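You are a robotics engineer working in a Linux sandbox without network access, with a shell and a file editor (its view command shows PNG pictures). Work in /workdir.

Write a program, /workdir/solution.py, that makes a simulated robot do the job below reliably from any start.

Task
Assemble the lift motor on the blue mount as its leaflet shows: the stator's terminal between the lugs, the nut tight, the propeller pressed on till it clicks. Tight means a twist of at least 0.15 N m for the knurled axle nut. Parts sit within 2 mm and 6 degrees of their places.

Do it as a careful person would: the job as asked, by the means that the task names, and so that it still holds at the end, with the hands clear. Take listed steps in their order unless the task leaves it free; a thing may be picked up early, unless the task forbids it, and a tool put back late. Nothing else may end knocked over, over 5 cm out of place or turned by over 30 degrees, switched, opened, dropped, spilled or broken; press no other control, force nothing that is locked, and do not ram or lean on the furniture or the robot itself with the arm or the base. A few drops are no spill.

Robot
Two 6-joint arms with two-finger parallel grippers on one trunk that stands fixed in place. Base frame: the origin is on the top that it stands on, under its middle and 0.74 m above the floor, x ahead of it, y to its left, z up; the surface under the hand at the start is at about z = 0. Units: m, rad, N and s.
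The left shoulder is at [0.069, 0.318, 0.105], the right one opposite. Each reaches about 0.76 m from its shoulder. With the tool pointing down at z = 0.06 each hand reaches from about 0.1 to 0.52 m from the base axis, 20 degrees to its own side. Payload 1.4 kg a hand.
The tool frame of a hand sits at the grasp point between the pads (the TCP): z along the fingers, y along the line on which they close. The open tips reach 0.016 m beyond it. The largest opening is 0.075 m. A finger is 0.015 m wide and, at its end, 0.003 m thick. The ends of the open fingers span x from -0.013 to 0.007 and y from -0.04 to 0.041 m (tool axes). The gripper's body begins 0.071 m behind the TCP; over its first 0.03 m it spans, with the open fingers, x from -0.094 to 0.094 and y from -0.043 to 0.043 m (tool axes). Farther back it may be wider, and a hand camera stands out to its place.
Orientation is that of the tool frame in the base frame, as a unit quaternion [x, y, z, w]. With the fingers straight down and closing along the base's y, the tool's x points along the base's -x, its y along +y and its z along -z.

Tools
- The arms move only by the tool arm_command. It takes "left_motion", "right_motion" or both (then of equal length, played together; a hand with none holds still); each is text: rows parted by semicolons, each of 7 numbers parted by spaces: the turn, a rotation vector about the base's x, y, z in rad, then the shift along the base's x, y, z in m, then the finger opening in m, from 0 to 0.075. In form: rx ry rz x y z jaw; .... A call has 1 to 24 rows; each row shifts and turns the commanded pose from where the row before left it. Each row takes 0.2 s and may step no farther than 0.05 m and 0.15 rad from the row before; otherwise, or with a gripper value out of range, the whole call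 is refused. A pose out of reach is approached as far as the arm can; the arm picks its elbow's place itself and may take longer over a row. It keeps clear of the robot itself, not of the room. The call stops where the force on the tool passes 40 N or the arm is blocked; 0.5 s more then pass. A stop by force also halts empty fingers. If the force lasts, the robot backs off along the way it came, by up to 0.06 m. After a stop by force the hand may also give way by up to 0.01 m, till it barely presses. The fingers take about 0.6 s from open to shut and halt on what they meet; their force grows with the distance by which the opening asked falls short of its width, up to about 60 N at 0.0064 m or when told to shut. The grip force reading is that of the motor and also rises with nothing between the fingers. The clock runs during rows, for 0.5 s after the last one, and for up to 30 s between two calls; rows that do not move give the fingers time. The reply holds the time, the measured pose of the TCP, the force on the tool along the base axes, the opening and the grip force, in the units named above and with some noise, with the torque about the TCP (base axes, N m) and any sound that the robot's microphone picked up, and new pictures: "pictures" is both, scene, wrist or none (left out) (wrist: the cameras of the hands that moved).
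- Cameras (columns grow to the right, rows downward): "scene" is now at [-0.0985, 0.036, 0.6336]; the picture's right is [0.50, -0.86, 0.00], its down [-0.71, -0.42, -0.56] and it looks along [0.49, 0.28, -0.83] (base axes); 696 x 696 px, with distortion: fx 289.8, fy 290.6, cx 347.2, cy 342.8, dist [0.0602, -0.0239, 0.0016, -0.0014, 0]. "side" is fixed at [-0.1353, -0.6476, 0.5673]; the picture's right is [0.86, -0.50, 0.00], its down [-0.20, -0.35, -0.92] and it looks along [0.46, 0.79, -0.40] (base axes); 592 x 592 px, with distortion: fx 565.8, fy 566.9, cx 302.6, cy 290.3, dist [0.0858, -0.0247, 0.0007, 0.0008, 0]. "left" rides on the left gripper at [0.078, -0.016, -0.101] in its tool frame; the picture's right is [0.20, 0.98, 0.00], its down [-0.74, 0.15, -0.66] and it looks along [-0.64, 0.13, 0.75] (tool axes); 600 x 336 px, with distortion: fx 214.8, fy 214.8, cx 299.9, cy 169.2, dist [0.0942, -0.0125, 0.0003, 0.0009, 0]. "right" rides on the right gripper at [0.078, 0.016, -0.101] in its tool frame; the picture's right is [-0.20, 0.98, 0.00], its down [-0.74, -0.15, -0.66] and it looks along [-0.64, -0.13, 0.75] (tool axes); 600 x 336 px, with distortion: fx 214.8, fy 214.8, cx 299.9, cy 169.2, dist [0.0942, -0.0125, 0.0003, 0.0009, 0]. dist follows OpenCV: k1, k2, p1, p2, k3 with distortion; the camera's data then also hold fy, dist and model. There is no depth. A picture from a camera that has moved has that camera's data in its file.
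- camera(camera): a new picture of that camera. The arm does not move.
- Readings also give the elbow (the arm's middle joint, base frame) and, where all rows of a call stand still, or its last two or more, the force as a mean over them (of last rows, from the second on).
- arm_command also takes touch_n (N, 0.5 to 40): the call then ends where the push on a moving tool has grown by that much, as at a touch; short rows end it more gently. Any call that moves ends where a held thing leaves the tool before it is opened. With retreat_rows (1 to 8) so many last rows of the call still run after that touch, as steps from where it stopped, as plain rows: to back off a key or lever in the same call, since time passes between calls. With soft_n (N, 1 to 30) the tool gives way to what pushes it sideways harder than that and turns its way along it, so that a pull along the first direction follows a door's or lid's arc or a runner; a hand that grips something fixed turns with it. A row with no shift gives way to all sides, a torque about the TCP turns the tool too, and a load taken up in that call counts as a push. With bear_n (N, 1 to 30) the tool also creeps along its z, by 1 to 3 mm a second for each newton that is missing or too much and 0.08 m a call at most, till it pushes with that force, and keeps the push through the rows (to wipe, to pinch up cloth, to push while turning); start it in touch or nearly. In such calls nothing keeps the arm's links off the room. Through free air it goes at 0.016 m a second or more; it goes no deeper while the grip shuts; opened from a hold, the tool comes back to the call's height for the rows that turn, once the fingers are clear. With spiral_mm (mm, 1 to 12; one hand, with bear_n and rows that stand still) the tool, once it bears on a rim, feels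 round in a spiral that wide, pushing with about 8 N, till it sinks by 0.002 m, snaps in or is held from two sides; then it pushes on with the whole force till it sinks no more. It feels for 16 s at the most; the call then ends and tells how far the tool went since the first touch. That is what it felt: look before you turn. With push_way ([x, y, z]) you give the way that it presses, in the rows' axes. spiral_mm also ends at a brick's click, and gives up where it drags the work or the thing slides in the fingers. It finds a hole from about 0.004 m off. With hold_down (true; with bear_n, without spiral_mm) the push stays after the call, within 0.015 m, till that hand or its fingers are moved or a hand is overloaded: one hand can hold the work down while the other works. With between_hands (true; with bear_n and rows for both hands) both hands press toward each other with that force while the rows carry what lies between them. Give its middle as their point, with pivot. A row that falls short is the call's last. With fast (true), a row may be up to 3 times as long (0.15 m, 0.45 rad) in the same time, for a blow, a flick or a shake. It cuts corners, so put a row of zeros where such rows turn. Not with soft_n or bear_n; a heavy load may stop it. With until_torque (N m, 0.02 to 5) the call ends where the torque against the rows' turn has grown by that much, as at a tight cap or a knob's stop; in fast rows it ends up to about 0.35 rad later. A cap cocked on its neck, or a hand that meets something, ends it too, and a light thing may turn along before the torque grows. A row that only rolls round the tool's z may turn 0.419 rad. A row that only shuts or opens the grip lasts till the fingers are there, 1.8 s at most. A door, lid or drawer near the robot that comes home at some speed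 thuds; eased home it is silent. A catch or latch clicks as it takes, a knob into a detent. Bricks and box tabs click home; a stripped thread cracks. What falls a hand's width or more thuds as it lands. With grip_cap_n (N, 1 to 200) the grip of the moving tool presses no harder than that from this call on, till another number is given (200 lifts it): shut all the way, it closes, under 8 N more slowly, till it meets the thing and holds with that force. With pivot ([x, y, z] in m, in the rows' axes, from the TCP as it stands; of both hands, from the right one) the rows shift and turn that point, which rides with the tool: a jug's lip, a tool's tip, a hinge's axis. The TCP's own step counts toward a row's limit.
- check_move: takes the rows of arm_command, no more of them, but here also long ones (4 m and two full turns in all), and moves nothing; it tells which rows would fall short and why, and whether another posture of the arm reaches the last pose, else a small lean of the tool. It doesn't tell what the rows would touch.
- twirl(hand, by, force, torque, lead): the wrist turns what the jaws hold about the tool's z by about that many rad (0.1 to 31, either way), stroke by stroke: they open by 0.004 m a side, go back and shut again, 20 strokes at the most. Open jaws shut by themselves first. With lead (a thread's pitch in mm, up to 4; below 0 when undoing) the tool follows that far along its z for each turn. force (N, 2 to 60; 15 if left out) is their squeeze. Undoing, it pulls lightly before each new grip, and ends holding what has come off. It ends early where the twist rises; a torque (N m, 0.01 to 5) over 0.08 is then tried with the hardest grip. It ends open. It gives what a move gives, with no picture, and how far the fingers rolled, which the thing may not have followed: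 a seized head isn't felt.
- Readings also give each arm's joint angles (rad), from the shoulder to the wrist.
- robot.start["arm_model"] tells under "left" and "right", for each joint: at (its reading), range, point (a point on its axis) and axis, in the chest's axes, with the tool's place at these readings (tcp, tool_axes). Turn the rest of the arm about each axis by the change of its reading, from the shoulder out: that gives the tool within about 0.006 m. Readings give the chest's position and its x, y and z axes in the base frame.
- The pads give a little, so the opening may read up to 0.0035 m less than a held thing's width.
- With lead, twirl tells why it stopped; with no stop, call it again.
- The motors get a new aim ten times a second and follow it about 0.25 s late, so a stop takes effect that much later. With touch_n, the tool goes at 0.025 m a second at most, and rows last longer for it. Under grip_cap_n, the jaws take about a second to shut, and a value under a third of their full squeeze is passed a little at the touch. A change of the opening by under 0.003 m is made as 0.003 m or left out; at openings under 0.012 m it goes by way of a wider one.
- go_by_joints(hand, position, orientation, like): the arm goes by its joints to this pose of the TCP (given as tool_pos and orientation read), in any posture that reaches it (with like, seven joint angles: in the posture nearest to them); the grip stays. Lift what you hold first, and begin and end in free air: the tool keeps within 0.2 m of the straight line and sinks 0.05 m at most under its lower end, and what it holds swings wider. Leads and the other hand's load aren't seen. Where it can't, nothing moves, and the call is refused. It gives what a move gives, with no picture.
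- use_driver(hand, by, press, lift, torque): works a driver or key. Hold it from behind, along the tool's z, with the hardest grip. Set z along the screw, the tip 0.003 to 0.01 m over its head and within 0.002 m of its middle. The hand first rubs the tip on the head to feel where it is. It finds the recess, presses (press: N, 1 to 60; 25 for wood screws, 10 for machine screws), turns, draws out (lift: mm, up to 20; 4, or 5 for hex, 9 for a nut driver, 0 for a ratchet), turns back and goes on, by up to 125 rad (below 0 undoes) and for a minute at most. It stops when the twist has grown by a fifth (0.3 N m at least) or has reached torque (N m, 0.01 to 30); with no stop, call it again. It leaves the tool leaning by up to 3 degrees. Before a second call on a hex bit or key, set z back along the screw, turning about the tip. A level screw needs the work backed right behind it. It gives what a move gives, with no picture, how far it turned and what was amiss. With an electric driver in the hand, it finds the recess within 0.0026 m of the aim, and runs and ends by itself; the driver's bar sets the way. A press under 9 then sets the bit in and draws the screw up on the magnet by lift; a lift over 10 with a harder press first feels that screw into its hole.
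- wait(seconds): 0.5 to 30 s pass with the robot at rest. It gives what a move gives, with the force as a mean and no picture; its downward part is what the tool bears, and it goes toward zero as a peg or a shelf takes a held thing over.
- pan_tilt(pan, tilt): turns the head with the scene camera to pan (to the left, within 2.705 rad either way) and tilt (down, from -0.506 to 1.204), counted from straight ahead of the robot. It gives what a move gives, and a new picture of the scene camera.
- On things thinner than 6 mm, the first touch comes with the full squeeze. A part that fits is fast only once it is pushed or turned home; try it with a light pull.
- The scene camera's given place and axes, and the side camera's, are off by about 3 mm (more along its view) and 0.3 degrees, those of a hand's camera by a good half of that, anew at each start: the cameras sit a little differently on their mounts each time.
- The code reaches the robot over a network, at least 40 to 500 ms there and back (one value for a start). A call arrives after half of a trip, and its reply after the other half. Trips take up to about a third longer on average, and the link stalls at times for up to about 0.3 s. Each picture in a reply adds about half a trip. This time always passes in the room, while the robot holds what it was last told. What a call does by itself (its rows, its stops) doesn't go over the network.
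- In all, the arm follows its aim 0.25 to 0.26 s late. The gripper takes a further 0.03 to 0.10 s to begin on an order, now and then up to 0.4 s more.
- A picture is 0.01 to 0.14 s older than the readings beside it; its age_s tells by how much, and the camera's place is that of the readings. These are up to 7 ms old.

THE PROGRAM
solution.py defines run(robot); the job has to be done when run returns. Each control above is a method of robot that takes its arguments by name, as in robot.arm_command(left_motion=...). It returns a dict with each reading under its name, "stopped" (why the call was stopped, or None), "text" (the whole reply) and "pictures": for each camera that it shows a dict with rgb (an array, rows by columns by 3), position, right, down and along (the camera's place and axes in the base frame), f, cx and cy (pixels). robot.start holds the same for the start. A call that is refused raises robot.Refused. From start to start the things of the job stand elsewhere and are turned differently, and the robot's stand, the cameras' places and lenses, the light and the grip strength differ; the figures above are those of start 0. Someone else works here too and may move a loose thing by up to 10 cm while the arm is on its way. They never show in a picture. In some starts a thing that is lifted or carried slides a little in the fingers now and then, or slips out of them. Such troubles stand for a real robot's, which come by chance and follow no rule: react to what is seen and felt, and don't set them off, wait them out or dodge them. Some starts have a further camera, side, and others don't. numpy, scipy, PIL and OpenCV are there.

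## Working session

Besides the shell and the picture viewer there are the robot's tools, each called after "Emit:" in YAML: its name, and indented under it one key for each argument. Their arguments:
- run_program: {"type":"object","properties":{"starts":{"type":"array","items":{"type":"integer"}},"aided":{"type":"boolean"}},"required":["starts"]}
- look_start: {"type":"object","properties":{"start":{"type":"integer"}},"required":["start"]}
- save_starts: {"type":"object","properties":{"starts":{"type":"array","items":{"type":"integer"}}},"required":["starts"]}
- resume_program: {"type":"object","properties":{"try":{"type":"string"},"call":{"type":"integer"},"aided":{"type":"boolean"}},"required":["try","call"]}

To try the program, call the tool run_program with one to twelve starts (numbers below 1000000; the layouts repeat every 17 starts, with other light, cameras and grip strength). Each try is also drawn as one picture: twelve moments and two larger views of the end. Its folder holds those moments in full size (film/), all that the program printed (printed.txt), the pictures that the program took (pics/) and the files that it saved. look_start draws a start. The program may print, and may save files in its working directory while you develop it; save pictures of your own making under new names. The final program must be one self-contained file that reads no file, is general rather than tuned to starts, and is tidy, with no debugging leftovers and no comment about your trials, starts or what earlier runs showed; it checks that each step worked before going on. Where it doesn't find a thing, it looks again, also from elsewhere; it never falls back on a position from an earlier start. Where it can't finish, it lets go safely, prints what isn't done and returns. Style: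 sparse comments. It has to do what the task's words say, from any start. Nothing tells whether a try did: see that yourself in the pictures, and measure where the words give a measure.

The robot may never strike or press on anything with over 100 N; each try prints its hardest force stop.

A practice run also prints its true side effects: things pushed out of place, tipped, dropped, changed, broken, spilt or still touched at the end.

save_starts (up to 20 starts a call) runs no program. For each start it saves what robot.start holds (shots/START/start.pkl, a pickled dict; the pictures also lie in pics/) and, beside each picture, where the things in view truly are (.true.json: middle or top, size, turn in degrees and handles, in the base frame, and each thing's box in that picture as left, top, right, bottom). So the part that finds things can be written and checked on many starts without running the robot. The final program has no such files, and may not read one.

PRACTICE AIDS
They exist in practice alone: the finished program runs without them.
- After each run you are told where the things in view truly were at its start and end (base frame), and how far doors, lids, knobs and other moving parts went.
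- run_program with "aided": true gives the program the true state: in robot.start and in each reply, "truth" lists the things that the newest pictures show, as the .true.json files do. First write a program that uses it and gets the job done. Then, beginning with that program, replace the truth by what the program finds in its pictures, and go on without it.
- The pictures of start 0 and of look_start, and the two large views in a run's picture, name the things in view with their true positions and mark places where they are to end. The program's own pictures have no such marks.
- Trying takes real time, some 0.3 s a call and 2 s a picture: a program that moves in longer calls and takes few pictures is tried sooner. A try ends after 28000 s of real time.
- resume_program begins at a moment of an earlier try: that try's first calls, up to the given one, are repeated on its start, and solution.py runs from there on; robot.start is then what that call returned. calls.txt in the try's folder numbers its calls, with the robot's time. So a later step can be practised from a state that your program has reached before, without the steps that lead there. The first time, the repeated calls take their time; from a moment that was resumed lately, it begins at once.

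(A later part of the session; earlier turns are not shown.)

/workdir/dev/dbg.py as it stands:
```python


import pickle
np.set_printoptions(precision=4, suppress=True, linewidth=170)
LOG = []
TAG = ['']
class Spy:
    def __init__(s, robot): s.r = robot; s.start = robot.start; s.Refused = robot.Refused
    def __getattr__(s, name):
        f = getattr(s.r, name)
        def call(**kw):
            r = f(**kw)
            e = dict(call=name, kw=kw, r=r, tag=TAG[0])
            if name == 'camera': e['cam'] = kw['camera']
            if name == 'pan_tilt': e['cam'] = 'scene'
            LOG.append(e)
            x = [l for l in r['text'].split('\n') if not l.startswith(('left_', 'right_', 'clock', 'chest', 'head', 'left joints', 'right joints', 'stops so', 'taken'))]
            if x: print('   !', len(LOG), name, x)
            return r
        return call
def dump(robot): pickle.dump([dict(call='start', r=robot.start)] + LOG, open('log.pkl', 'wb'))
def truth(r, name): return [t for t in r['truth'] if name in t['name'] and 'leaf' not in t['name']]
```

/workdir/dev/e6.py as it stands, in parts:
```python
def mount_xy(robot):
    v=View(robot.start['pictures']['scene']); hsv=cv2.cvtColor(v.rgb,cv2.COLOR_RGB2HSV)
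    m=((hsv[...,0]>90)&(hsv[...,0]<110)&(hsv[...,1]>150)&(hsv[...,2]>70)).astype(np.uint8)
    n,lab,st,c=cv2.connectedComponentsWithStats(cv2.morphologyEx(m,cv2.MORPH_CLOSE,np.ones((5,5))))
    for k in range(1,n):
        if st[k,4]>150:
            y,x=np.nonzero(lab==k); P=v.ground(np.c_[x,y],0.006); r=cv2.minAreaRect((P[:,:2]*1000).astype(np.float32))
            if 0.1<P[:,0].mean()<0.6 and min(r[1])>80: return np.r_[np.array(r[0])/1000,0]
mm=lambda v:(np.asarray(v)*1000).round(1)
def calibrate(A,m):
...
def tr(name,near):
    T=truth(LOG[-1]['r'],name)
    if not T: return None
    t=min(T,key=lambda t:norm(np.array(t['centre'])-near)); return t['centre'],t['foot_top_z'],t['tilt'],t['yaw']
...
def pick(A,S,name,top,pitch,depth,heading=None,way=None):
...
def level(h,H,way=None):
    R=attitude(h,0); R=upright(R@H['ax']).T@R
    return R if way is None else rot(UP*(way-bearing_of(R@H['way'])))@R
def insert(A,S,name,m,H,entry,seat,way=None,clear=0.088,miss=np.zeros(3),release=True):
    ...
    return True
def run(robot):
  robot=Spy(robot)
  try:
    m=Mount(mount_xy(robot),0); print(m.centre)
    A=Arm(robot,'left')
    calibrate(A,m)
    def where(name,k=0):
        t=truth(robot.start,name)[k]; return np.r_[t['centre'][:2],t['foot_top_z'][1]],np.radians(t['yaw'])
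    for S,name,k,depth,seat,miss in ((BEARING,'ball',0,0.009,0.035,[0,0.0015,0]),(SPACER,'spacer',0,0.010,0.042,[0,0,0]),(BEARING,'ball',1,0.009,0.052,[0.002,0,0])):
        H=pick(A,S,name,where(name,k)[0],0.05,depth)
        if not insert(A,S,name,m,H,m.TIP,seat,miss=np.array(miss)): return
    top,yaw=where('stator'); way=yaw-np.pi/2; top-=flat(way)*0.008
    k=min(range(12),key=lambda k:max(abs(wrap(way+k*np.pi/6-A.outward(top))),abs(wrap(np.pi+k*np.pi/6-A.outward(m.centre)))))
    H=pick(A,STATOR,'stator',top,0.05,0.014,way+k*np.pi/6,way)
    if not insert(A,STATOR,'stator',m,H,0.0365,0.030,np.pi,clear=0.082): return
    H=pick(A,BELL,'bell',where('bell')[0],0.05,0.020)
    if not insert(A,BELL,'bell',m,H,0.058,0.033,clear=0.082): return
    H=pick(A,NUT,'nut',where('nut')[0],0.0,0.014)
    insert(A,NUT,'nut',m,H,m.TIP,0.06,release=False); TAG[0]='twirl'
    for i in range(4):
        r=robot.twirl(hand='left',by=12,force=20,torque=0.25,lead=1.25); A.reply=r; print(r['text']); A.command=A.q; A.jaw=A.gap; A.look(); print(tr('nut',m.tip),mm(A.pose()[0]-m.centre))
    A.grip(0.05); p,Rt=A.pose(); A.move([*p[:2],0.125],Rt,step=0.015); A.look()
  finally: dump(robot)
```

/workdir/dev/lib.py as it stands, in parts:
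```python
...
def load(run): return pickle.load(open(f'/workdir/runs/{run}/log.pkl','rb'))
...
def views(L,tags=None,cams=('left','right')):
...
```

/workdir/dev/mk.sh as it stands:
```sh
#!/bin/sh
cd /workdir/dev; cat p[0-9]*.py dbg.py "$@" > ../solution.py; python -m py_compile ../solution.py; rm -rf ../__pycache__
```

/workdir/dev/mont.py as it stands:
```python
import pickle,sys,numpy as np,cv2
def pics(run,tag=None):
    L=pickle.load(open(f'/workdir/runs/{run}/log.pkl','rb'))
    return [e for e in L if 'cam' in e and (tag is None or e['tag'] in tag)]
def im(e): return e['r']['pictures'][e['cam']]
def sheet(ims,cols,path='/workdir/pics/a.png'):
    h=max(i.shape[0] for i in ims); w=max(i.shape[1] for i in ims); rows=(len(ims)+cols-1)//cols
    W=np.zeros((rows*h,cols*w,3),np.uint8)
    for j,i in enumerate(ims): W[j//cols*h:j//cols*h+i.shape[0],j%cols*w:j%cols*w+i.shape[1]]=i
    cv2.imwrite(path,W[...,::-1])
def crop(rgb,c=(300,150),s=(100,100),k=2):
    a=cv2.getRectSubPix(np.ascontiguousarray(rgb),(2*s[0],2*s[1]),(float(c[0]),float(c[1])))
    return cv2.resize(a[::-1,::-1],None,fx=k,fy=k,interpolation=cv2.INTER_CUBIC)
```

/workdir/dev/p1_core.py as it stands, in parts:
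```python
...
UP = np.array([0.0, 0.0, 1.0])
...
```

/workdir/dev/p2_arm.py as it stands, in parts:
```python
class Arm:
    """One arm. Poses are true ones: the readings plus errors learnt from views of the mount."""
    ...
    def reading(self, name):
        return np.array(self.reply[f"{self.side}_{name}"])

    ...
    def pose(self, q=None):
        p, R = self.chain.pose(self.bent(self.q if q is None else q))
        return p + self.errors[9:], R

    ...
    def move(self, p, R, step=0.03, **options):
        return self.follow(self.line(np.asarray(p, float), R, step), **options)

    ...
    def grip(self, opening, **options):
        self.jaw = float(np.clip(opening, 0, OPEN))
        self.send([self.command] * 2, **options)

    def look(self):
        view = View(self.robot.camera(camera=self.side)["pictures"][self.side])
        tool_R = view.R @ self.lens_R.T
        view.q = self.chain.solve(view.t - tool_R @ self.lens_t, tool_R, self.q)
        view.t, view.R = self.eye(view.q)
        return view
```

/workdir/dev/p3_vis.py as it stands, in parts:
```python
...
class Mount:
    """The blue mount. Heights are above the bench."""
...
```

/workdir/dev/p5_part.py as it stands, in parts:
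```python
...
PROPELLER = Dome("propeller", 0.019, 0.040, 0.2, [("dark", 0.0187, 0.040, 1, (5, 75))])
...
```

```bash
cd /workdir; grep -v -E '^(left_|right_|chest|head|clock)' runs/008_start0/printed.txt | cut -c1-190 | grep -v -E '^  inhand|^\(\[' | head -150; cat > /tmp/b.py <<'E'
import sys; sys.path.insert(0,'/workdir/dev')
from lib import *
L=load('008_start0')
arms,V=views(L,['stator','bell','nut','twirl'])
print([(k,v.tag) for k,v in enumerate(V)])
sheet([crop(v.rgb,(295,150),(62,62),2) for v in V],7,'/workdir/pics/a.png')
E
python /tmp/b.py
```

```text
[0.3146 0.3467 0.    ]
cal [  1.1 -27.4  19.7  20.7  -5.8  10.6   0.5   0.7   4.2   7.3  -1.8   0.3] [ 3.2  1.4 -0.9]
hover [208.2 179.4  23.6] [   0.    -0.1 1000. ] 1.0 ([0.211, 0.18, 0.022], [0.018, 0.025], 0, 98.0)
hover [207.3 179.4  24.2] 1.0 [  0.9 -24.3  29.2   5.2  -5.9  10.5   1.1   1.3   4.4   6.6  -2.    4.7]
 at [206.9 179.   24.5] 1.0 [1.2 0.6 1. ]
grip 0.0203 60.3 [-0.2 -0.3  0. ]
 over True 148 [0.6 0.3 3.5] axis [10.8 -0.5] yaw 0 model [ 0.7  0.7 -0.4] ([0.316, 0.351, 0.076], [0.073, 0.08], 1, 146.0)
 over True 148 [ 0.3  0.1 -0.6] axis [-5.7 -6.4] yaw 0 model [ 0.3  1.3 -0.5] ([0.316, 0.351, 0.08], [0.077, 0.084], 0, 146.0)
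  enter [-1.   1.2  1.4] [-0.9  0.5  0.2] [ 0.   0.5  1.  -1.   0.   0. ]
  enter [-0.3  1.4 -1.2] [-4.3 -0.5 -0.2] [ 0.  2. -6.  2.  0.  0.]
  enter [-0.7  0.5 -5.5] [0.6 0.1 1.1] [ 0.  -0.5 -2.  -3.  -5.  -2. ]
 in True 146 [ 0.4  0.6 -5.1] [33.8  6.6] ([0.317, 0.35, 0.07], [0.066, 0.074], 2, 146.0)
  down [ 0.7  0.4 41.7] [1.7 0.3 3.2]
 down True 139 [ 0.3  0.3 40.7] [5.6 1.4] ([0.317, 0.35, 0.045], [0.042, 0.049], 1, 145.0)
 released ([0.317, 0.35, 0.039], [0.035, 0.042], 0, 144.0)
hover [215.8 126.   28. ] [   0.2    0.3 1000. ] 0.7857142857142857 ([0.218, 0.126, 0.023], [0.018, 0.028], 0, 98.0)
 at [215.5 125.4  28. ] 0.79 [-0.7 -1.2  1.3]
grip 0.0121 59.7 [-1.  -0.9  0. ]
 over True 153 [0.5 0.7 2.6] axis [16.1  6.3] yaw 0 model [ 1.2  1.2 -0.1] ([0.316, 0.35, 0.079], [0.074, 0.084], 0, 164.0)
 over True 153 [-0.2  0.6  2.9] axis [13.1  6.1] yaw 0 model [ 1.3 -0.4 -0.3] ([0.317, 0.35, 0.078], [0.073, 0.083], 0, 164.0)
  enter [-0.1 -0.8 -0.5] [-1.  -0.5  1. ] [-1.  -5.5  0.   0.  -2.   0. ]
  enter [-0.5 -0.3 -5. ] [-1.7 -1.7  0.1] [-3.  -2.9  0.  -2.  -2.   0. ]
 in True 150 [-0.1 -0.4 -5. ] [35.8 11.6] ([0.317, 0.35, 0.071], [0.066, 0.077], 2, 164.0)
  down [ 0.5 -0.3 45.7] [ 3.7  0.6 -0.2]
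 down True 144 [ 1.  -0.  45.3] [-8.6  4.5] ([0.317, 0.35, 0.051], [0.046, 0.057], 1, 164.0)
 released ([0.317, 0.35, 0.047], [0.042, 0.052], 0, 164.0)
hover [266.7 187.   24.6] [  -0.1    0.1 1000. ] 1.0 ([0.271, 0.188, 0.022], [0.018, 0.025], 0, 98.0)
hover [266.4 187.2  24.8] 1.0 [  0.9 -24.5  33.3   1.1  -6.   10.4   1.    1.4   4.4   6.7  -2.    5.8]
 at [266.2 187.3  24.9] 1.0 [1.  0.  1.2]
grip 0.0206 60.2 [-0.8  0.  -0.4]
 over True 149 [ 2.1  0.9 -1. ] axis [0.3 3.4] yaw 0 model [ 0.4  1.  -0.9] ([0.316, 0.349, 0.081], [0.077, 0.085], 1, 136.0)
 over True 151 [ 0.3  0.6 -0.8] axis [-8.7  2.2] yaw 0 model [ 0.2 -0.4 -0.9] ([0.318, 0.349, 0.08], [0.077, 0.084], 1, 136.0)
  enter [ 0.3 -0.4 -0.1] [-1.2 -0.4  0.2] [-2.   6.6  2.   0.   0.   0. ]
  enter [ 2.7 -0.4 -1.7] [-3.2 -1.3 -1.1] [ 0.   6.2 -8.   0.   0.   0. ]
  enter [ 2.4  0.  -2.9] [ 1.4 -0.5  6.3] [-2.  -5.2 -8.   0.   0.   0. ]
  enter [ 2.1 -0.2 -3.4] [0.3 0.1 8.8] [ -2.  -21.5  -6.   -1.   -1.   -1. ]
 in True 149 [ 3.9  0.  -2.1] [22.6 11.3] ([0.32, 0.35, 0.073], [0.069, 0.077], 2, 136.0)
 over True 148 [ 2.   1.4 -1.4] axis [2.1 8.5] yaw 0 model [ 1.6  0.  -0.6] ([0.316, 0.349, 0.079], [0.075, 0.083], 1, 136.0)
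 over True 150 [ 1.6  0.3 -1.1] axis [7.6 2.5] yaw 0 model [ 1.  -0.7 -0.7] ([0.316, 0.35, 0.079], [0.075, 0.083], 1, 136.0)
 over True 150 [ 0.4 -0.1 -1. ] axis [1.7 2.6] yaw 0 model [ 1.  -0.6 -0.5] ([0.317, 0.35, 0.079], [0.075, 0.082], 1, 136.0)
  enter [-1.3 -0.1  0.4] [-1.7 -0.3 -1. ] [ 0.   5.5  2.  -2.   0.   0. ]
  enter [-0.5  0.3 -1.1] [-3.3 -1.5 -1.5] [-1.   2.1 -5.   1.   0.   0. ]
  enter [-1.6 -0.6 -7.7] [ 0.7 -1.   1.4] [ 0.   6.6  2.  -6.  -2.   1. ]
 in True 145 [-0.9 -0.2 -7.5] [55.1 16.2] ([0.317, 0.35, 0.066], [0.061, 0.07], 3, 136.0)
  down [-0.4 -0.1 53.7] [ 3.1 -1.   0.6]
 down True 143 [-0.7 -0.  53.2] [5.8 7.4] ([0.317, 0.35, 0.056], [0.052, 0.06], 1, 136.0)
 released ([0.317, 0.35, 0.056], [0.052, 0.059], 0, 136.0)
hover [289.  126.6  32. ] [   0.     1.2 1000. ] 0.8207547169811321 ([0.3, 0.125, 0.019], [0.008, 0.03], 0, 79.0)
hover [289.3 125.2  31.2] 0.8207547169811321 [  0.6 -23.9  17.   14.1  -6.3  10.2   2.1   1.1   4.9   5.6  -2.2   2.4]
 at [288.4 124.4  31.1] 0.75 [ 1.3 -1.4  1.4]
 at [288.8 124.1  31.2] 0.72 [ 0.2  1.8 -1.2]
 at [288.6 125.1  30.9] 0.75 [-0.8 -0.6 -1.5]
grip 0.049 59.8 [-0.   0.8  0. ]
 high True 137 [-1.6 -3.1 43.3]
 over True 108 [ 0.8 -0.   1.4] axis [15.8 -5.9] yaw 4.4 model [ 1.2 -0.4  0.3] ([0.308, 0.35, 0.051], [0.039, 0.062], 1, -90.0)
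 over True 100 [-0.7 -0.2  1.8] axis [ 2.8 -6.9] yaw 5.3 model [ 0.4 -0.2 -0.1] ([0.31, 0.35, 0.05], [0.039, 0.061], 1, -90.0)
 over True 106 [0.2 0.1 2.8] axis [ 9.9 -2.8] yaw 2.6 model [ 1.4  0.1 -0.2] ([0.309, 0.35, 0.049], [0.038, 0.061], 1, -90.0)
  enter [-1.  -0.9 -1.3] [-1.2 -0.8  0.3] [ 2.  -1.7  0.   0.   0.   1. ]
  enter [-1.7 -0.6 -5.5] [-1.  -0.7  0.8] [ 0.  -2.4  2.  -5.   0.  -2. ]
 in True 103 [-0.8  0.  -5.4] [38.3 -1.2] ([0.309, 0.35, 0.042], [0.03, 0.055], 2, -90.0)
 released ([0.309, 0.35, 0.041], [0.03, 0.052], 0, -90.0)
hover [185.7 398.3  25.6] [   0.3   -4.7 1000. ] 0.9791666666666666 ([0.188, 0.401, 0.014], [0.0, 0.028], 0, 139.0)
   ! 128 arm_command ["left hand out of reach, approached as far as the arm can: row 2 (row 2: the arm would meet the robot's body; short by 0.005 m and 0.0 rad)"]
 at [186.2 398.   25.8] 0.97 [ -0.3  -2.4 -20.7]
 at [186.  396.7  26.7] 0.93 [ 0.6 -0.7  3.7]
 at [185.1 396.1  27.3] 0.97 [-1.4 -0.4  1.3]
grip 0.0563 59.9 [0.8 0.1 1.1]
 high True 107 [ 2.3 -5.4 21.6]
 over True 98 [-0.7  3.9  2.1] axis [ 14.5 -12.1] yaw 0 model [ 1.6 -0.8 -0.2] ([0.317, 0.346, 0.077], [0.063, 0.092], 0, 111.0)
 over True 98 [ 0.3 -0.8  2. ] axis [ 20.2 -35.5] yaw 0 model [ 1.4 -0.5 -0.2] ([0.316, 0.35, 0.077], [0.062, 0.092], 2, 111.0)
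 over True 96 [-0.6  0.1  2.1] axis [ 17.  -30.3] yaw 0 model [ 1.3 -0.  -0.1] ([0.317, 0.349, 0.077], [0.062, 0.092], 1, 111.0)
  enter [-0.6 -0.7 -0. ] [-0.4 -0.4 -0.1] [ 0.  -4.4  1.   1.  -2.   0. ]
  enter [ 0.   0.2 -3.9] [-2.8 -0.6 -0.6] [-1.  -4.8  0.  -4.   1.   0. ]
  enter [-1.3 -1.5 -7.2] [-1.2  0.4 -0.4] [ 2.  -7.2  1.  -2.  -2.   3. ]
 in True 89 [-0.2 -0.3 -7.6] [ 55.1 -22.7] ([0.317, 0.349, 0.067], [0.05, 0.083], 3, 111.0)
  down [ 0.6  1.2 35. ] [3.6 0.9 0.7]
 down True 85 [ 0.5 -0.  34.6] [-8.7 -7.5] ([0.316, 0.35, 0.051], [0.036, 0.066], 1, 111.0)
 released ([0.316, 0.35, 0.051], [0.036, 0.065], 0, 111.0)
hover [392.4 110.9  27. ] [  -0.1    0.  1000. ] 0.7777777777777778 ([0.397, 0.115, 0.018], [0.008, 0.027], 0, 98.0)
 at [392.2 111.4  27. ] 0.72 [ 0.1 -0.7  3.2]
 at [392.8 111.5  27. ] 0.78 [ 2.  -0.   0.1]
 at [393.9 111.6  27. ] 0.89 [ 1.2 -0.6 -0.8]
grip 0.0244 59.1 [ 1.5 -0.1  0.3]
 over True 91 [0.6 1.4 0.5] axis [ 6.1 -2. ] yaw 0 model [ 0.8 -0.4  0.1] ([0.316, 0.348, 0.085], [0.075, 0.095], 1, 136.0)
 over True 90 [0.2 0.3 0.7] axis [ 0.4 -5.4] yaw 0 model [ 0.8 -0.6 -0. ] ([0.317, 0.349, 0.085], [0.075, 0.094], 1, 136.0)
  enter [-0.3 -1.   1.1] [-0.4  0.5  0.9] [ 4.  -4.6  1.  -2.   2.   0. ]
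  enter [-1.4 -1.  -3.5] [-3.7 -0.2 -2.7] [ 2.  -0.1  0.   0.   0.   0. ]
  enter [-1.5 -0.7 -3.7] [-3.7 -0.9  1.7] [  0.  -13.7  -2.    2.   -1.    0. ]
  enter [-0.7  0.3 -4.4] [-0.8 -1.3  8.3] [ -1.  -28.2  -2.   -2.    2.    0. ]
 in True 90 [-0.5  0.2 -3.6] [33.8 -3.6] ([0.317, 0.35, 0.077], [0.067, 0.086], 0, 135.0)
   ! 181 twirl ['fingers rolled: 12.008', 'strokes: 6']
fingers rolled: 12.008
strokes: 6
   ! 183 twirl ['fingers rolled: 12.008', 'strokes: 5']
fingers rolled: 12.008
strokes: 5
   ! 185 twirl ['fingers rolled: 12.008', 'strokes: 5']
fingers rolled: 12.008
strokes: 5
   ! 187 twirl ['fingers rolled: 2.042', 'strokes: 3', 'stopped: the twist at the wrist rose to the torque asked for']
fingers rolled: 2.042
strokes: 3
stopped: the twist at the wrist rose to the torque asked for
[(0, 'stator_hover'), (1, 'stator_at'), (2, 'stator_at'), (3, 'stator_at'), (4, 'stator_grip'), (5, 'stator_lift'), (6, 'stator_over'), (7, 'stator_over'), (8, 'stator_over'), (9, 'stator_over'), (10, 'stator_enter'), (11, 'stator_free'), (12, 'bell_hover'), (13, 'bell_at'), (14, 'bell_at'), (15, 'bell_at'), (16, 'bell_grip'), (17, 'bell_lift'), (18, 'bell_over'), (19, 'bell_over'), (20, 'bell_over'), (21, 'bell_over'), (22, 'bell_enter'), (23, 'bell_down'), (24, 'bell_free'), (25, 'nut_hover'), (26, 'nut_at'), (27, 'nut_at'), (28, 'nut_at'), (29, 'nut_grip'), (30, 'nut_lift'), (31, 'nut_over'), (32, 'nut_over'), (33, 'nut_enter'), (34, 'twirl'), (35, 'twirl'), (36, 'twirl'), (37, 'twirl'), (38, 'twirl')]
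```

View /workdir/pics/a.png

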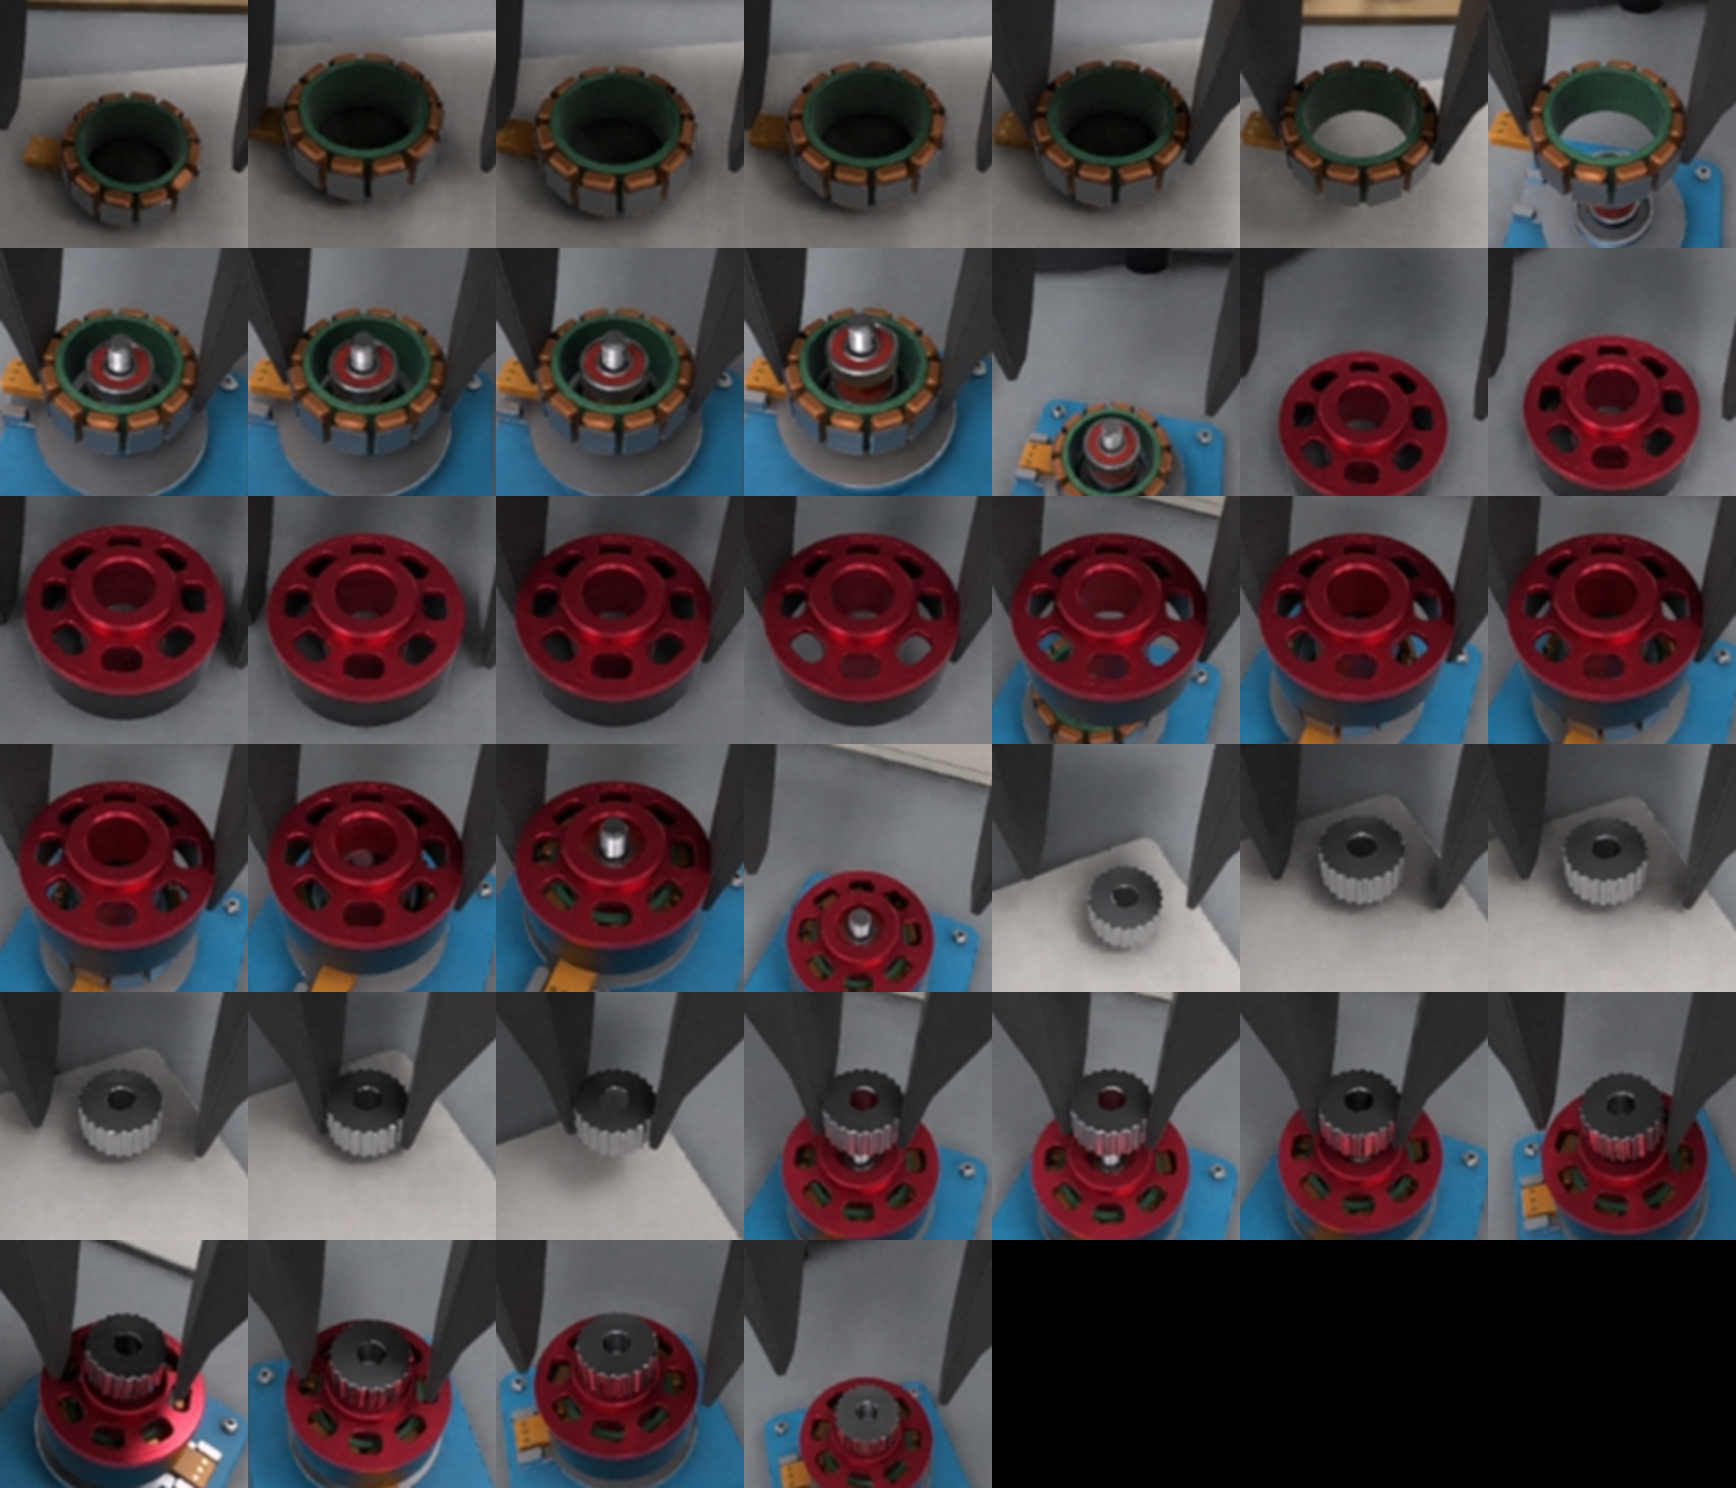

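View /workdir/runs/008_start0/film.png

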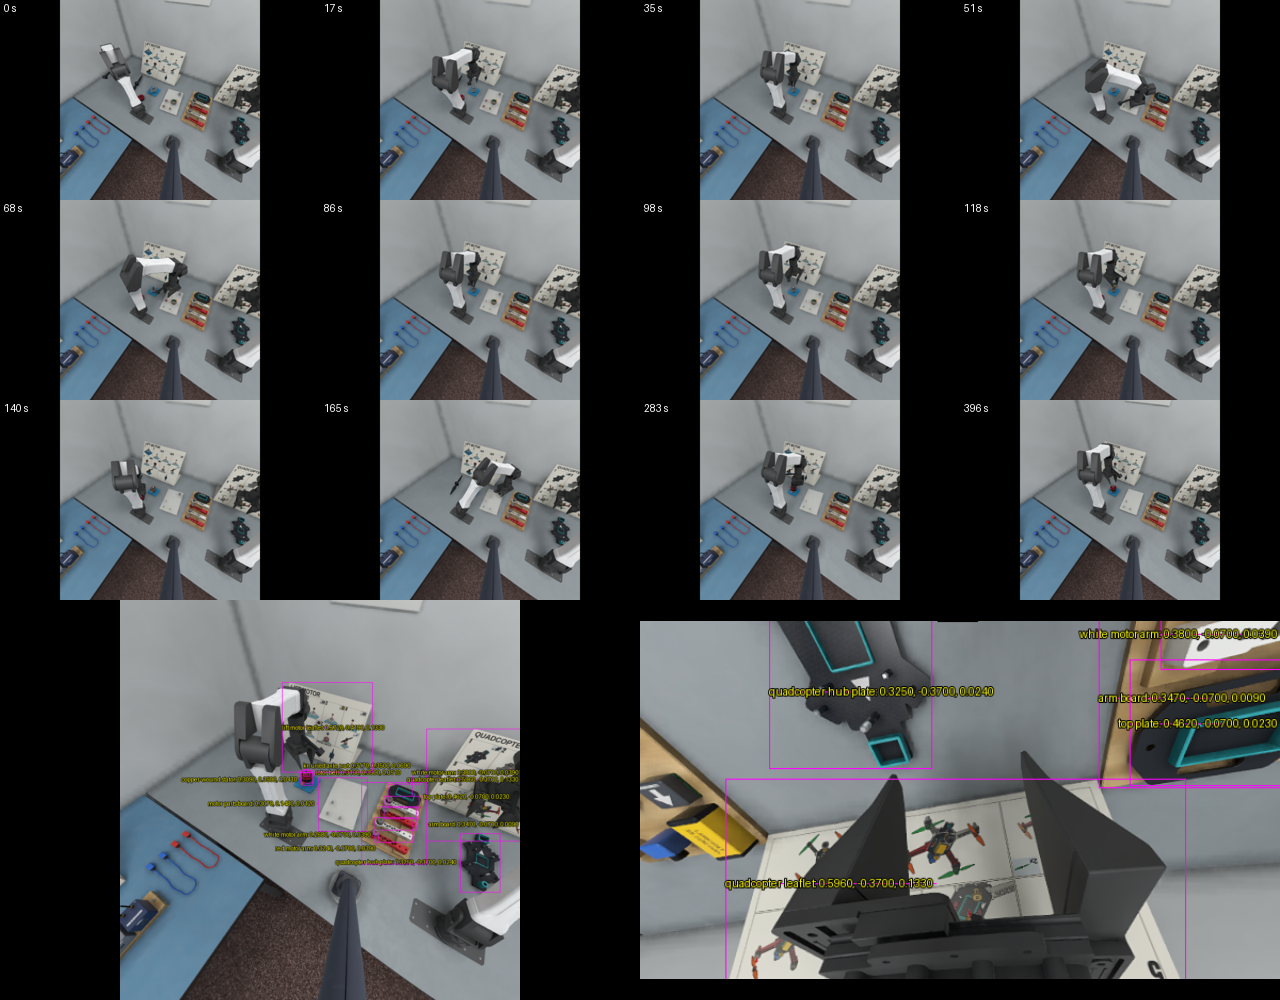

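```bash
cd /workdir
tail -25 runs/008_start0/calls.txt | cut -c1-200; ls runs/008_start0 runs/008_start0/film; python - <<'E'
import pickle
L=pickle.load(open('/workdir/runs/008_start0/log.pkl','rb'))
print([k for k in L[-3]['r']]); print([k for k in L[0]['r']])
for e in L[-4:]: print(e['call'],[t for t in e['r'].get('truth',[]) if any(n in t['name'] for n in ('nut','bell','stator'))])
E
```

```text
167 169.0 s camera
168 170.7 s arm_command
169 170.8 s camera
170 172.0 s arm_command
171 174.6 s arm_command
172 176.0 s arm_command
173 176.1 s camera
174 177.4 s arm_command
175 177.5 s camera
176 178.7 s arm_command
177 179.7 s arm_command
178 180.7 s arm_command
179 181.7 s arm_command
180 181.8 s camera
181 236.2 s twirl
182 236.3 s camera
183 282.9 s twirl
184 283.0 s camera
185 352.3 s twirl
186 352.4 s camera
187 393.0 s twirl
188 393.1 s camera
189 394.4 s arm_command
190 395.8 s arm_command
191 395.9 s camera
runs/008_start0:
calls.txt
film
film.png
log.pkl
pics
printed.txt
solution.py

runs/008_start0/film:
00_0s.png
01_17s.png
02_35s.png
03_51s.png
04_68s.png
05_86s.png
06_98s.png
07_118s.png
08_140s.png
09_165s.png
10_283s.png
11_396s.png
['stopped', 'text', 'clock', 'left_tool_pos', 'left_orientation', 'left_ft_force', 'left_mean force', 'left_moment', 'left_finger_gap', 'left_grip_force', 'left_joint angles', 'left_elbow', 'right_tool_pos', 'right_orientation', 'right_ft_force', 'right_mean force', 'right_moment', 'right_finger_gap', 'right_grip_force', 'right_joint angles', 'right_elbow', "left joints allow a turn about the tool's z of", 'chest position', 'chest axes', 'head pan, tilt', 'truth', 'pictures']
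['stopped', 'text', 'clock', 'left_tool_pos', 'left_orientation', 'left_ft_force', 'left_moment', 'left_finger_gap', 'left_grip_force', 'left_joint angles', 'left_elbow', 'right_tool_pos', 'right_orientation', 'right_ft_force', 'right_moment', 'right_finger_gap', 'right_grip_force', 'right_joint angles', 'right_elbow', 'chest position', 'chest axes', 'head pan, tilt', 'truth', 'pictures', 'arm_model']
camera [{'name': 'copper-wound stator', 'centre': [0.309, 0.35, 0.041], 'size': [0.05, 0.066, 0.022], 'yaw': -91.0, 'tilt': 0, 'foot_top_z': [0.03, 0.052]}, {'name': 'rotor bell', 'centre': [0.316, 0.35, 0.051], 'size': [0.058, 0.058, 0.028], 'yaw': 22.0, 'tilt': 0, 'foot_top_z': [0.036, 0.065]}, {'name': 'knurled axle nut', 'centre': [0.317, 0.35, 0.069], 'size': [0.026, 0.026, 0.019], 'yaw': 136.0, 'tilt': 0, 'foot_top_z': [0.06, 0.079]}]
arm_command [{'name': 'copper-wound stator', 'centre': [0.309, 0.35, 0.041], 'size': [0.05, 0.066, 0.022], 'yaw': -91.0, 'tilt': 0, 'foot_top_z': [0.03, 0.052]}, {'name': 'rotor bell', 'centre': [0.316, 0.35, 0.051], 'size': [0.058, 0.058, 0.028], 'yaw': 22.0, 'tilt': 0, 'foot_top_z': [0.036, 0.065]}, {'name': 'knurled axle nut', 'centre': [0.317, 0.35, 0.069], 'size': [0.026, 0.026, 0.019], 'yaw': 136.0, 'tilt': 0, 'foot_top_z': [0.06, 0.079]}]
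arm_command [{'name': 'copper-wound stator', 'centre': [0.309, 0.35, 0.041], 'size': [0.05, 0.066, 0.022], 'yaw': -91.0, 'tilt': 0, 'foot_top_z': [0.03, 0.052]}, {'name': 'rotor bell', 'centre': [0.316, 0.35, 0.051], 'size': [0.058, 0.058, 0.028], 'yaw': 22.0, 'tilt': 0, 'foot_top_z': [0.036, 0.065]}, {'name': 'knurled axle nut', 'centre': [0.317, 0.35, 0.069], 'size': [0.026, 0.026, 0.019], 'yaw': 136.0, 'tilt': 0, 'foot_top_z': [0.06, 0.079]}]
camera [{'name': 'copper-wound stator', 'centre': [0.309, 0.35, 0.041], 'size': [0.05, 0.066, 0.022], 'yaw': -91.0, 'tilt': 0, 'foot_top_z': [0.03, 0.052]}, {'name': 'rotor bell', 'centre': [0.316, 0.35, 0.051], 'size': [0.058, 0.058, 0.028], 'yaw': 22.0, 'tilt': 0, 'foot_top_z': [0.036, 0.065]}, {'name': 'knurled axle nut', 'centre': [0.317, 0.35, 0.069], 'size': [0.026, 0.026, 0.019], 'yaw': 136.0, 'tilt': 0, 'foot_top_z': [0.06, 0.079]}]
```

```bash
cd /workdir/dev; python - <<'E'
import pickle
L=pickle.load(open('/workdir/runs/008_start0/log.pkl','rb'))
s=open('e6.py').read(); s=s[:s.index('def run(robot)')]
open('x6.py','w').write(s)
p=L[0]['r']['pictures']['left']
print(L[0]['r']['arm_model']['left'])
pickle.dump(L[0]['r'],open('/workdir/dev/start8_0.pkl','wb'))
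E
cat > e7.py <<'E'
def run(robot):
  robot=Spy(robot); print('arm_model' in robot.start, list(robot.start['pictures']))
  try:
    now=robot.start; robot.start=pickle.load(open('/workdir/dev/start8_0.pkl','rb'))
    m=Mount(mount_xy(robot),0); A=Arm(robot,'left'); A.reply=now; A.command=A.q
    A.move(A.pose()[0],A.pose()[1]); calibrate(A,m)
    t=truth(robot.start,'propeller')[0]; top=np.r_[t['centre'][:2],0.04]; way=np.radians(t['yaw']+90)
    H=pick(A,PROPELLER,'propeller',top,0.05,0.034,way+0.5,way)
    insert(A,PROPELLER,'propeller',m,H,0.079,0.06,way=0.0,clear=0.095,release=False)
    TAG[0]='press'; R=level(0,H,0.0); foot=H['top']-H['ax']*0.04
    for z in (0.062,0.055,0.05,0.045,0.04,0.035,0.03):
        A.move(m.centre+UP*z-R@foot,R,step=0.005,free=False,rest=2); p,Rt=A.pose(); print(z,mm(p+Rt@foot-m.centre),mm((Rt@H['ax'])[:2]),A.reading('ft_force')); A.look(); print(tr('propeller',m.tip))
        if 'click' in A.reply['text']: break
    A.move(p,Rt,free=False); A.grip(0.06); A.move(p+UP*0.05,Rt); A.look(); print(tr('propeller',m.tip))
  finally: dump(robot)
E
./mk.sh x6.py e7.py
```

```text
{'at': [-1.08542, 0.38676, 0.0, 1.41878, 1.33675, 1.57987, -1.07425], 'range': [[-2.58309, 3.01942], [-1.53589, 2.05949], [0.0, 0.0], [0.03491, 3.05433], [-1.53589, 1.53589], [0.03491, 3.10669], [-2.05949, 2.05949]], 'point': [[0.06, 0.3, -0.0409], [0.0694, 0.3177, 0.0], [0.0694, 0.3177, 0.0], [0.1158, 0.4058, 0.2445], [0.2335, 0.6288, 0.2459], [0.2519, 0.6638, 0.1719], [0.2332, 0.6289, 0.1366]], 'axis': [[0.0, 0.0, -1.0], [-0.8845, 0.4666, 0.0], [0.0, 0.0, 0.0], [-0.8845, 0.4666, 0.0], [-0.8845, 0.4666, 0.0], [0.4666, 0.8845, -0.0007], [0.0083, -0.0036, 1.0]], 'slides': [False, False, False, False, False, False, False], 'tcp': [0.1881, 0.6289, 0.006], 'tool_axes': [[-0.9999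, -0.0112, 0.0082], [-0.0111, 0.9999, 0.0037], [-0.0083, 0.0036, -1.0]]}
```

Emit:
resume_program:
  try: "008_start0"
  call: 191
  aided: true

```text
start 0: the program ran to its end; ended at 456 s after 55 calls; force stops 0; side effects: none; picture: runs/009_start0/film.png
truly, at the start (base frame, m): ball bearing middle [0.211, 0.18, 0.022], turned 98.0 degrees; ball bearing middle [0.27, 0.188, 0.022], turned 98.0 degrees; brass bearing spacer middle [0.218, 0.126, 0.023], turned 98.0 degrees; copper-wound stator middle [0.3, 0.125, 0.019], turned 79.0 degrees; rotor bell middle [0.188, 0.401, 0.014], turned 139.0 degrees; knurled axle nut middle [0.396, 0.115, 0.018], turned 98.0 degrees; spinner propeller middle [0.303, 0.545, 0.02], turned -76.0 degrees; quadcopter hub plate middle [0.325, -0.37, 0.024], turned -90.0 degrees; quadcopter leaflet middle [0.596, -0.37, 0.133], turned -90.0 degrees; white motor arm middle [0.38, -0.07, 0.039], turned 90.0 degrees; arm board middle [0.347, -0.07, 0.009], turned -90.0 degrees; top plate middle [0.462, -0.07, 0.023], turned 0.0 degrees; red motor arm middle [0.324, -0.07, 0.039], turned 90.0 degrees; white motor arm middle [0.268, -0.07, 0.039], turned 90.0 degrees; red motor arm middle [0.212, -0.07, 0.039], turned 90.0 degrees; flight controller middle [0.412, -0.615, 0.016], turned -90.0 degrees
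truly, at the end (base frame, m): ball bearing middle [0.317, 0.35, 0.038], turned 76.0 degrees; ball bearing middle [0.317, 0.35, 0.055], turned 53.0 degrees; brass bearing spacer middle [0.317, 0.35, 0.047], turned 91.0 degrees; copper-wound stator middle [0.309, 0.35, 0.041], turned -91.0 degrees; rotor bell middle [0.317, 0.35, 0.051], turned 22.0 degrees; knurled axle nut middle [0.317, 0.35, 0.069], turned 136.0 degrees; spinner propeller middle [0.317, 0.35, 0.079], turned -89.0 degrees; quadcopter hub plate middle [0.325, -0.37, 0.024], turned -90.0 degrees; quadcopter leaflet middle [0.596, -0.37, 0.133], turned -90.0 degrees; motor parts board middle [0.307, 0.148, 0.012], turned -82.0 degrees; white motor arm middle [0.38, -0.07, 0.039], turned 90.0 degrees; arm board middle [0.347, -0.07, 0.009], turned -90.0 degrees; top plate middle [0.462, -0.07, 0.023], turned 0.0 degrees; red motor arm middle [0.324, -0.07, 0.039], turned 90.0 degrees; lift motor leaflet middle [0.572, 0.419, 0.133], turned -89.0 degrees; white motor arm middle [0.268, -0.07, 0.039], turned 90.0 degrees
4] free [  0.7   0.5 -18.5] [-52.3   8.8] 0.4 
([0.304, 0.546, 0.021], [0.0, 0.041], 0, -76.0)
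  inhand [ -0.4   0.3 -17.5] [-71.4  -2.2] free [  0.8   0.1 -19.1] [-62.1  -6.4] 0.43 
([0.306, 0.548, 0.047], [0.026, 0.069], 1, -76.0)
  inhand [ -1.    0.2 -17.5] [-70.4   1.3] free [ -1.1   0.3 -17.9] [-86.   11.2] 0.27 
 over True 71 [ 2.5 -1.1 -0.9] axis [5.7 7.3] yaw -0.8 model [-0.   1.2 -0.1] ([0.314, 0.352, 0.104], [0.083, 0.125], 0, -90.0)
  inhand [ -1.1   0.2 -17.5] [-70.9   3. ] free [ -0.6   0.6 -18.3] [-87.4  25.4] 0.34 
 over True 72 [ 1.   1.4 -0.9] axis [-3.3 23.7] yaw 0.5 model [-0.1  1.3 -0.3] ([0.315, 0.349, 0.104], [0.082, 0.126], 1, -90.0)
  inhand [ -1.2   0.2 -17.5] [-70.6   2.8] free [  0.7   0.4 -19.2] [-62.4  10.1] 0.29 
 over True 70 [ 0.1 -1.  -0.8] axis [-5.1  9.2] yaw -0.2 model [-0.2  0.6  0. ] ([0.316, 0.351, 0.104], [0.082, 0.126], 1, -90.0)
  inhand [ -1.    0.2 -17.6] [-72.4   4.6] free [ -0.9   0.4 -18. ] [-86.1  16.3] 0.33 
 over True 70 [ 0.6  0.8 -0.9] axis [-3. 21.] yaw -0.2 model [ 0.4  1.4 -0.2] ([0.316, 0.35, 0.104], [0.082, 0.126], 1, -90.0)
  inhand [ -0.9   0.3 -17.6] [-74.2   4.9] free [  0.6   0.5 -19. ] [-65.5  14.3] 0.27 
 over True 70 [ 0.5  0.1 -0.8] axis [-4.8 19.3] yaw 0.5 model [-0.   0.5 -0.1] ([0.316, 0.35, 0.104], [0.082, 0.126], 1, -90.0)
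  enter [-0.5  0.5  2.1] [-1.2 -1.  -0.7] [-2.  -0.5  0.  -2.   0.   0. ]
  enter [-1.7 -0.6 -1.5] [-2.5  0.8 -1.3] [ 1. -1.  0.  2.  0.  0.]
  enter [-1.8  0.1 -5.5] [-1.9 -0.2 -0.2] [-2.  -2.5  2.  -2.   0.   0. ]
  inhand [ -1.2   0.2 -17.6] [-73.5   7.9] free [ -1.2   0.7 -17.6] [-84.8  34.3] 0.31 
 in True 73 [-1.4 -0.5 -5.5] [39.4 31.4] ([0.316, 0.35, 0.093], [0.068, 0.117], 2, -90.0)
0.062 [-0.2 -0.  62.9] [-5.2  0.9] [2.9 1.9 1.2]
([0.316, 0.351, 0.082], [0.059, 0.104], 1, -89.0)
0.055 [-1.2 -0.2 60.5] [-4.2  1.8] [3.1 0.2 9.9]
([0.315, 0.35, 0.08], [0.057, 0.103], 1, -89.0)
0.05 [-1.2 -0.2 60.1] [-10.   -0.3] [ 2.5  1.8 12.8]
([0.315, 0.35, 0.08], [0.056, 0.103], 2, -89.0)
0.045 [-1.1  0.5 59. ] [-12.7  -0.6] [ 1.4  0.2 16.8]
([0.315, 0.35, 0.08], [0.055, 0.104], 2, -90.0)
   ! 46 arm_command ['heard: snap']
0.04 [-0.9 -0.5 58.6] [-24.   -0.9] [-0.1  0.6 18.8]
([0.315, 0.35, 0.079], [0.053, 0.104], 2, -90.0)
0.035 [-0.9 -0.6 58. ] [-30.9  -2.3] [-0.6  0.8 20.4]
([0.315, 0.35, 0.079], [0.052, 0.105], 3, -89.0)
0.03 [-0.8 -0.1 57.7] [-31.9  -2.5] [ 0.2  0.7 24.9]
([0.315, 0.35, 0.079], [0.052, 0.106], 3, -89.0)
([0.317, 0.35, 0.079], [0.059, 0.099], 0, -89.0)
```

```bash
cd /workdir; head -12 runs/009_start0/printed.txt; cat > /tmp/b.py <<'E'
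import sys; sys.path.insert(0,'/workdir/dev')
from lib import *
L=load('009_start0')
arms,V=views(L,['prop','press'])
print([(k,v.tag) for k,v in enumerate(V)])
sheet([(255*(crop(v.rgb,(295,168),(125,165),1.4)/255)**0.65).astype(np.uint8) for v in [V[i] for i in (0,1,2,3,4,8,10,11,-2,-1)]],5,'/workdir/pics/a.png')
for e in L:
    if 'heard' in e['r']['text']: print(e['r']['text'],[k for k in e['r']])
E
python /tmp/b.py
```

```text
True ['left']
cal [ -3.2 -24.9  18.8  22.6  -3.9   5.7  -0.1   0.7   4.4   8.1  -3.2  -0.1] [ 3.2  1.4 -1. ]
hover [301.  541.2  43.8] [  -0.2    1.9 1000. ] 0.7666666666666667 ([0.303, 0.545, 0.02], [0.0, 0.04], 0, -76.0)
 at [300.6 541.   45.1] 0.61 [1.7 1.7 3.1]
 at [301.  540.9  45.7] 0.59 [-0.4 -0.5 -0.3]
grip 0.0369 59.6 [0.6 0.6 0.2]
  inhand [ -0.4   0.2 -17.3] [-66.4   2.4] free [  0.7   0.5 -18.5] [-52.3   8.8] 0.4 
([0.304, 0.546, 0.021], [0.0, 0.041], 0, -76.0)
  inhand [ -0.4   0.3 -17.5] [-71.4  -2.2] free [  0.8   0.1 -19.1] [-62.1  -6.4] 0.43 
([0.306, 0.548, 0.047], [0.026, 0.069], 1, -76.0)
  inhand [ -1.    0.2 -17.5] [-70.4   1.3] free [ -1.1   0.3 -17.9] [-86.   11.2] 0.27 
 over True 71 [ 2.5 -1.1 -0.9] axis [5.7 7.3] yaw -0.8 model [-0.   1.2 -0.1] ([0.314, 0.352, 0.104], [0.083, 0.125], 0, -90.0)
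[(0, 'propeller_hover'), (1, 'propeller_at'), (2, 'propeller_at'), (3, 'propeller_grip'), (4, 'propeller_lift'), (5, 'propeller_over'), (6, 'propeller_over'), (7, 'propeller_over'), (8, 'propeller_over'), (9, 'propeller_over'), (10, 'propeller_enter'), (11, 'press'), (12, 'press'), (13, 'press'), (14, 'press'), (15, 'press'), (16, 'press'), (17, 'press'), (18, 'press')]
clock: 446.8
left_tool_pos: [0.3161, 0.3519, 0.0792]
left_orientation: [-0.241, 0.969, 0.012, 0.056]
left_ft_force: [-0.1, 0.6, 18.8]
left_mean force: [0.26, 0.64, 18.12]
left_moment: [-0.07, 0.1, -0.06]
left_finger_gap: 0.0368
left_grip_force: 59.9
left_joint angles: [-0.227, 0.033, 0.0, 1.96, 1.037, 1.597, 0.258]
left_elbow: [0.088, 0.306, 0.369]
right_tool_pos: [0.3977, -0.2947, 0.1248]
right_orientation: [0.003, 1.0, 0.004, -0.007]
right_ft_force: [0.3, 0.3, -0.5]
right_mean force: [0.15, -0.22, 0.06]
right_moment: [-0.02, -0.01, 0.0]
right_finger_gap: 0.075
right_grip_force: 0.0
right_joint angles: [0.01, 0.445, 0.0, 1.283, 1.428, 1.56, 0.014]
right_elbow: [0.1939, -0.2988, 0.3431]
left joints allow a turn about the tool's z of: [2.443, -1.745]
chest position: [-0.0001, -0.0001, 0.1051]
chest axes: [[1.0, 0.0, 0.0002], [0.0, 1.0, 0.0002], [-0.0002, -0.0002, 1.0]]
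head pan, tilt: [0.529, 0.974]
heard: snap ['stopped', 'text', 'clock', 'left_tool_pos', 'left_orientation', 'left_ft_force', 'left_mean force', 'left_moment', 'left_finger_gap', 'left_grip_force', 'left_joint angles', 'left_elbow', 'right_tool_pos', 'right_orientation', 'right_ft_force', 'right_mean force', 'right_moment', 'right_finger_gap', 'right_grip_force', 'right_joint angles', 'right_elbow', "left joints allow a turn about the tool's z of", 'chest position', 'chest axes', 'head pan, tilt', 'heard', 'truth', 'pictures']
```

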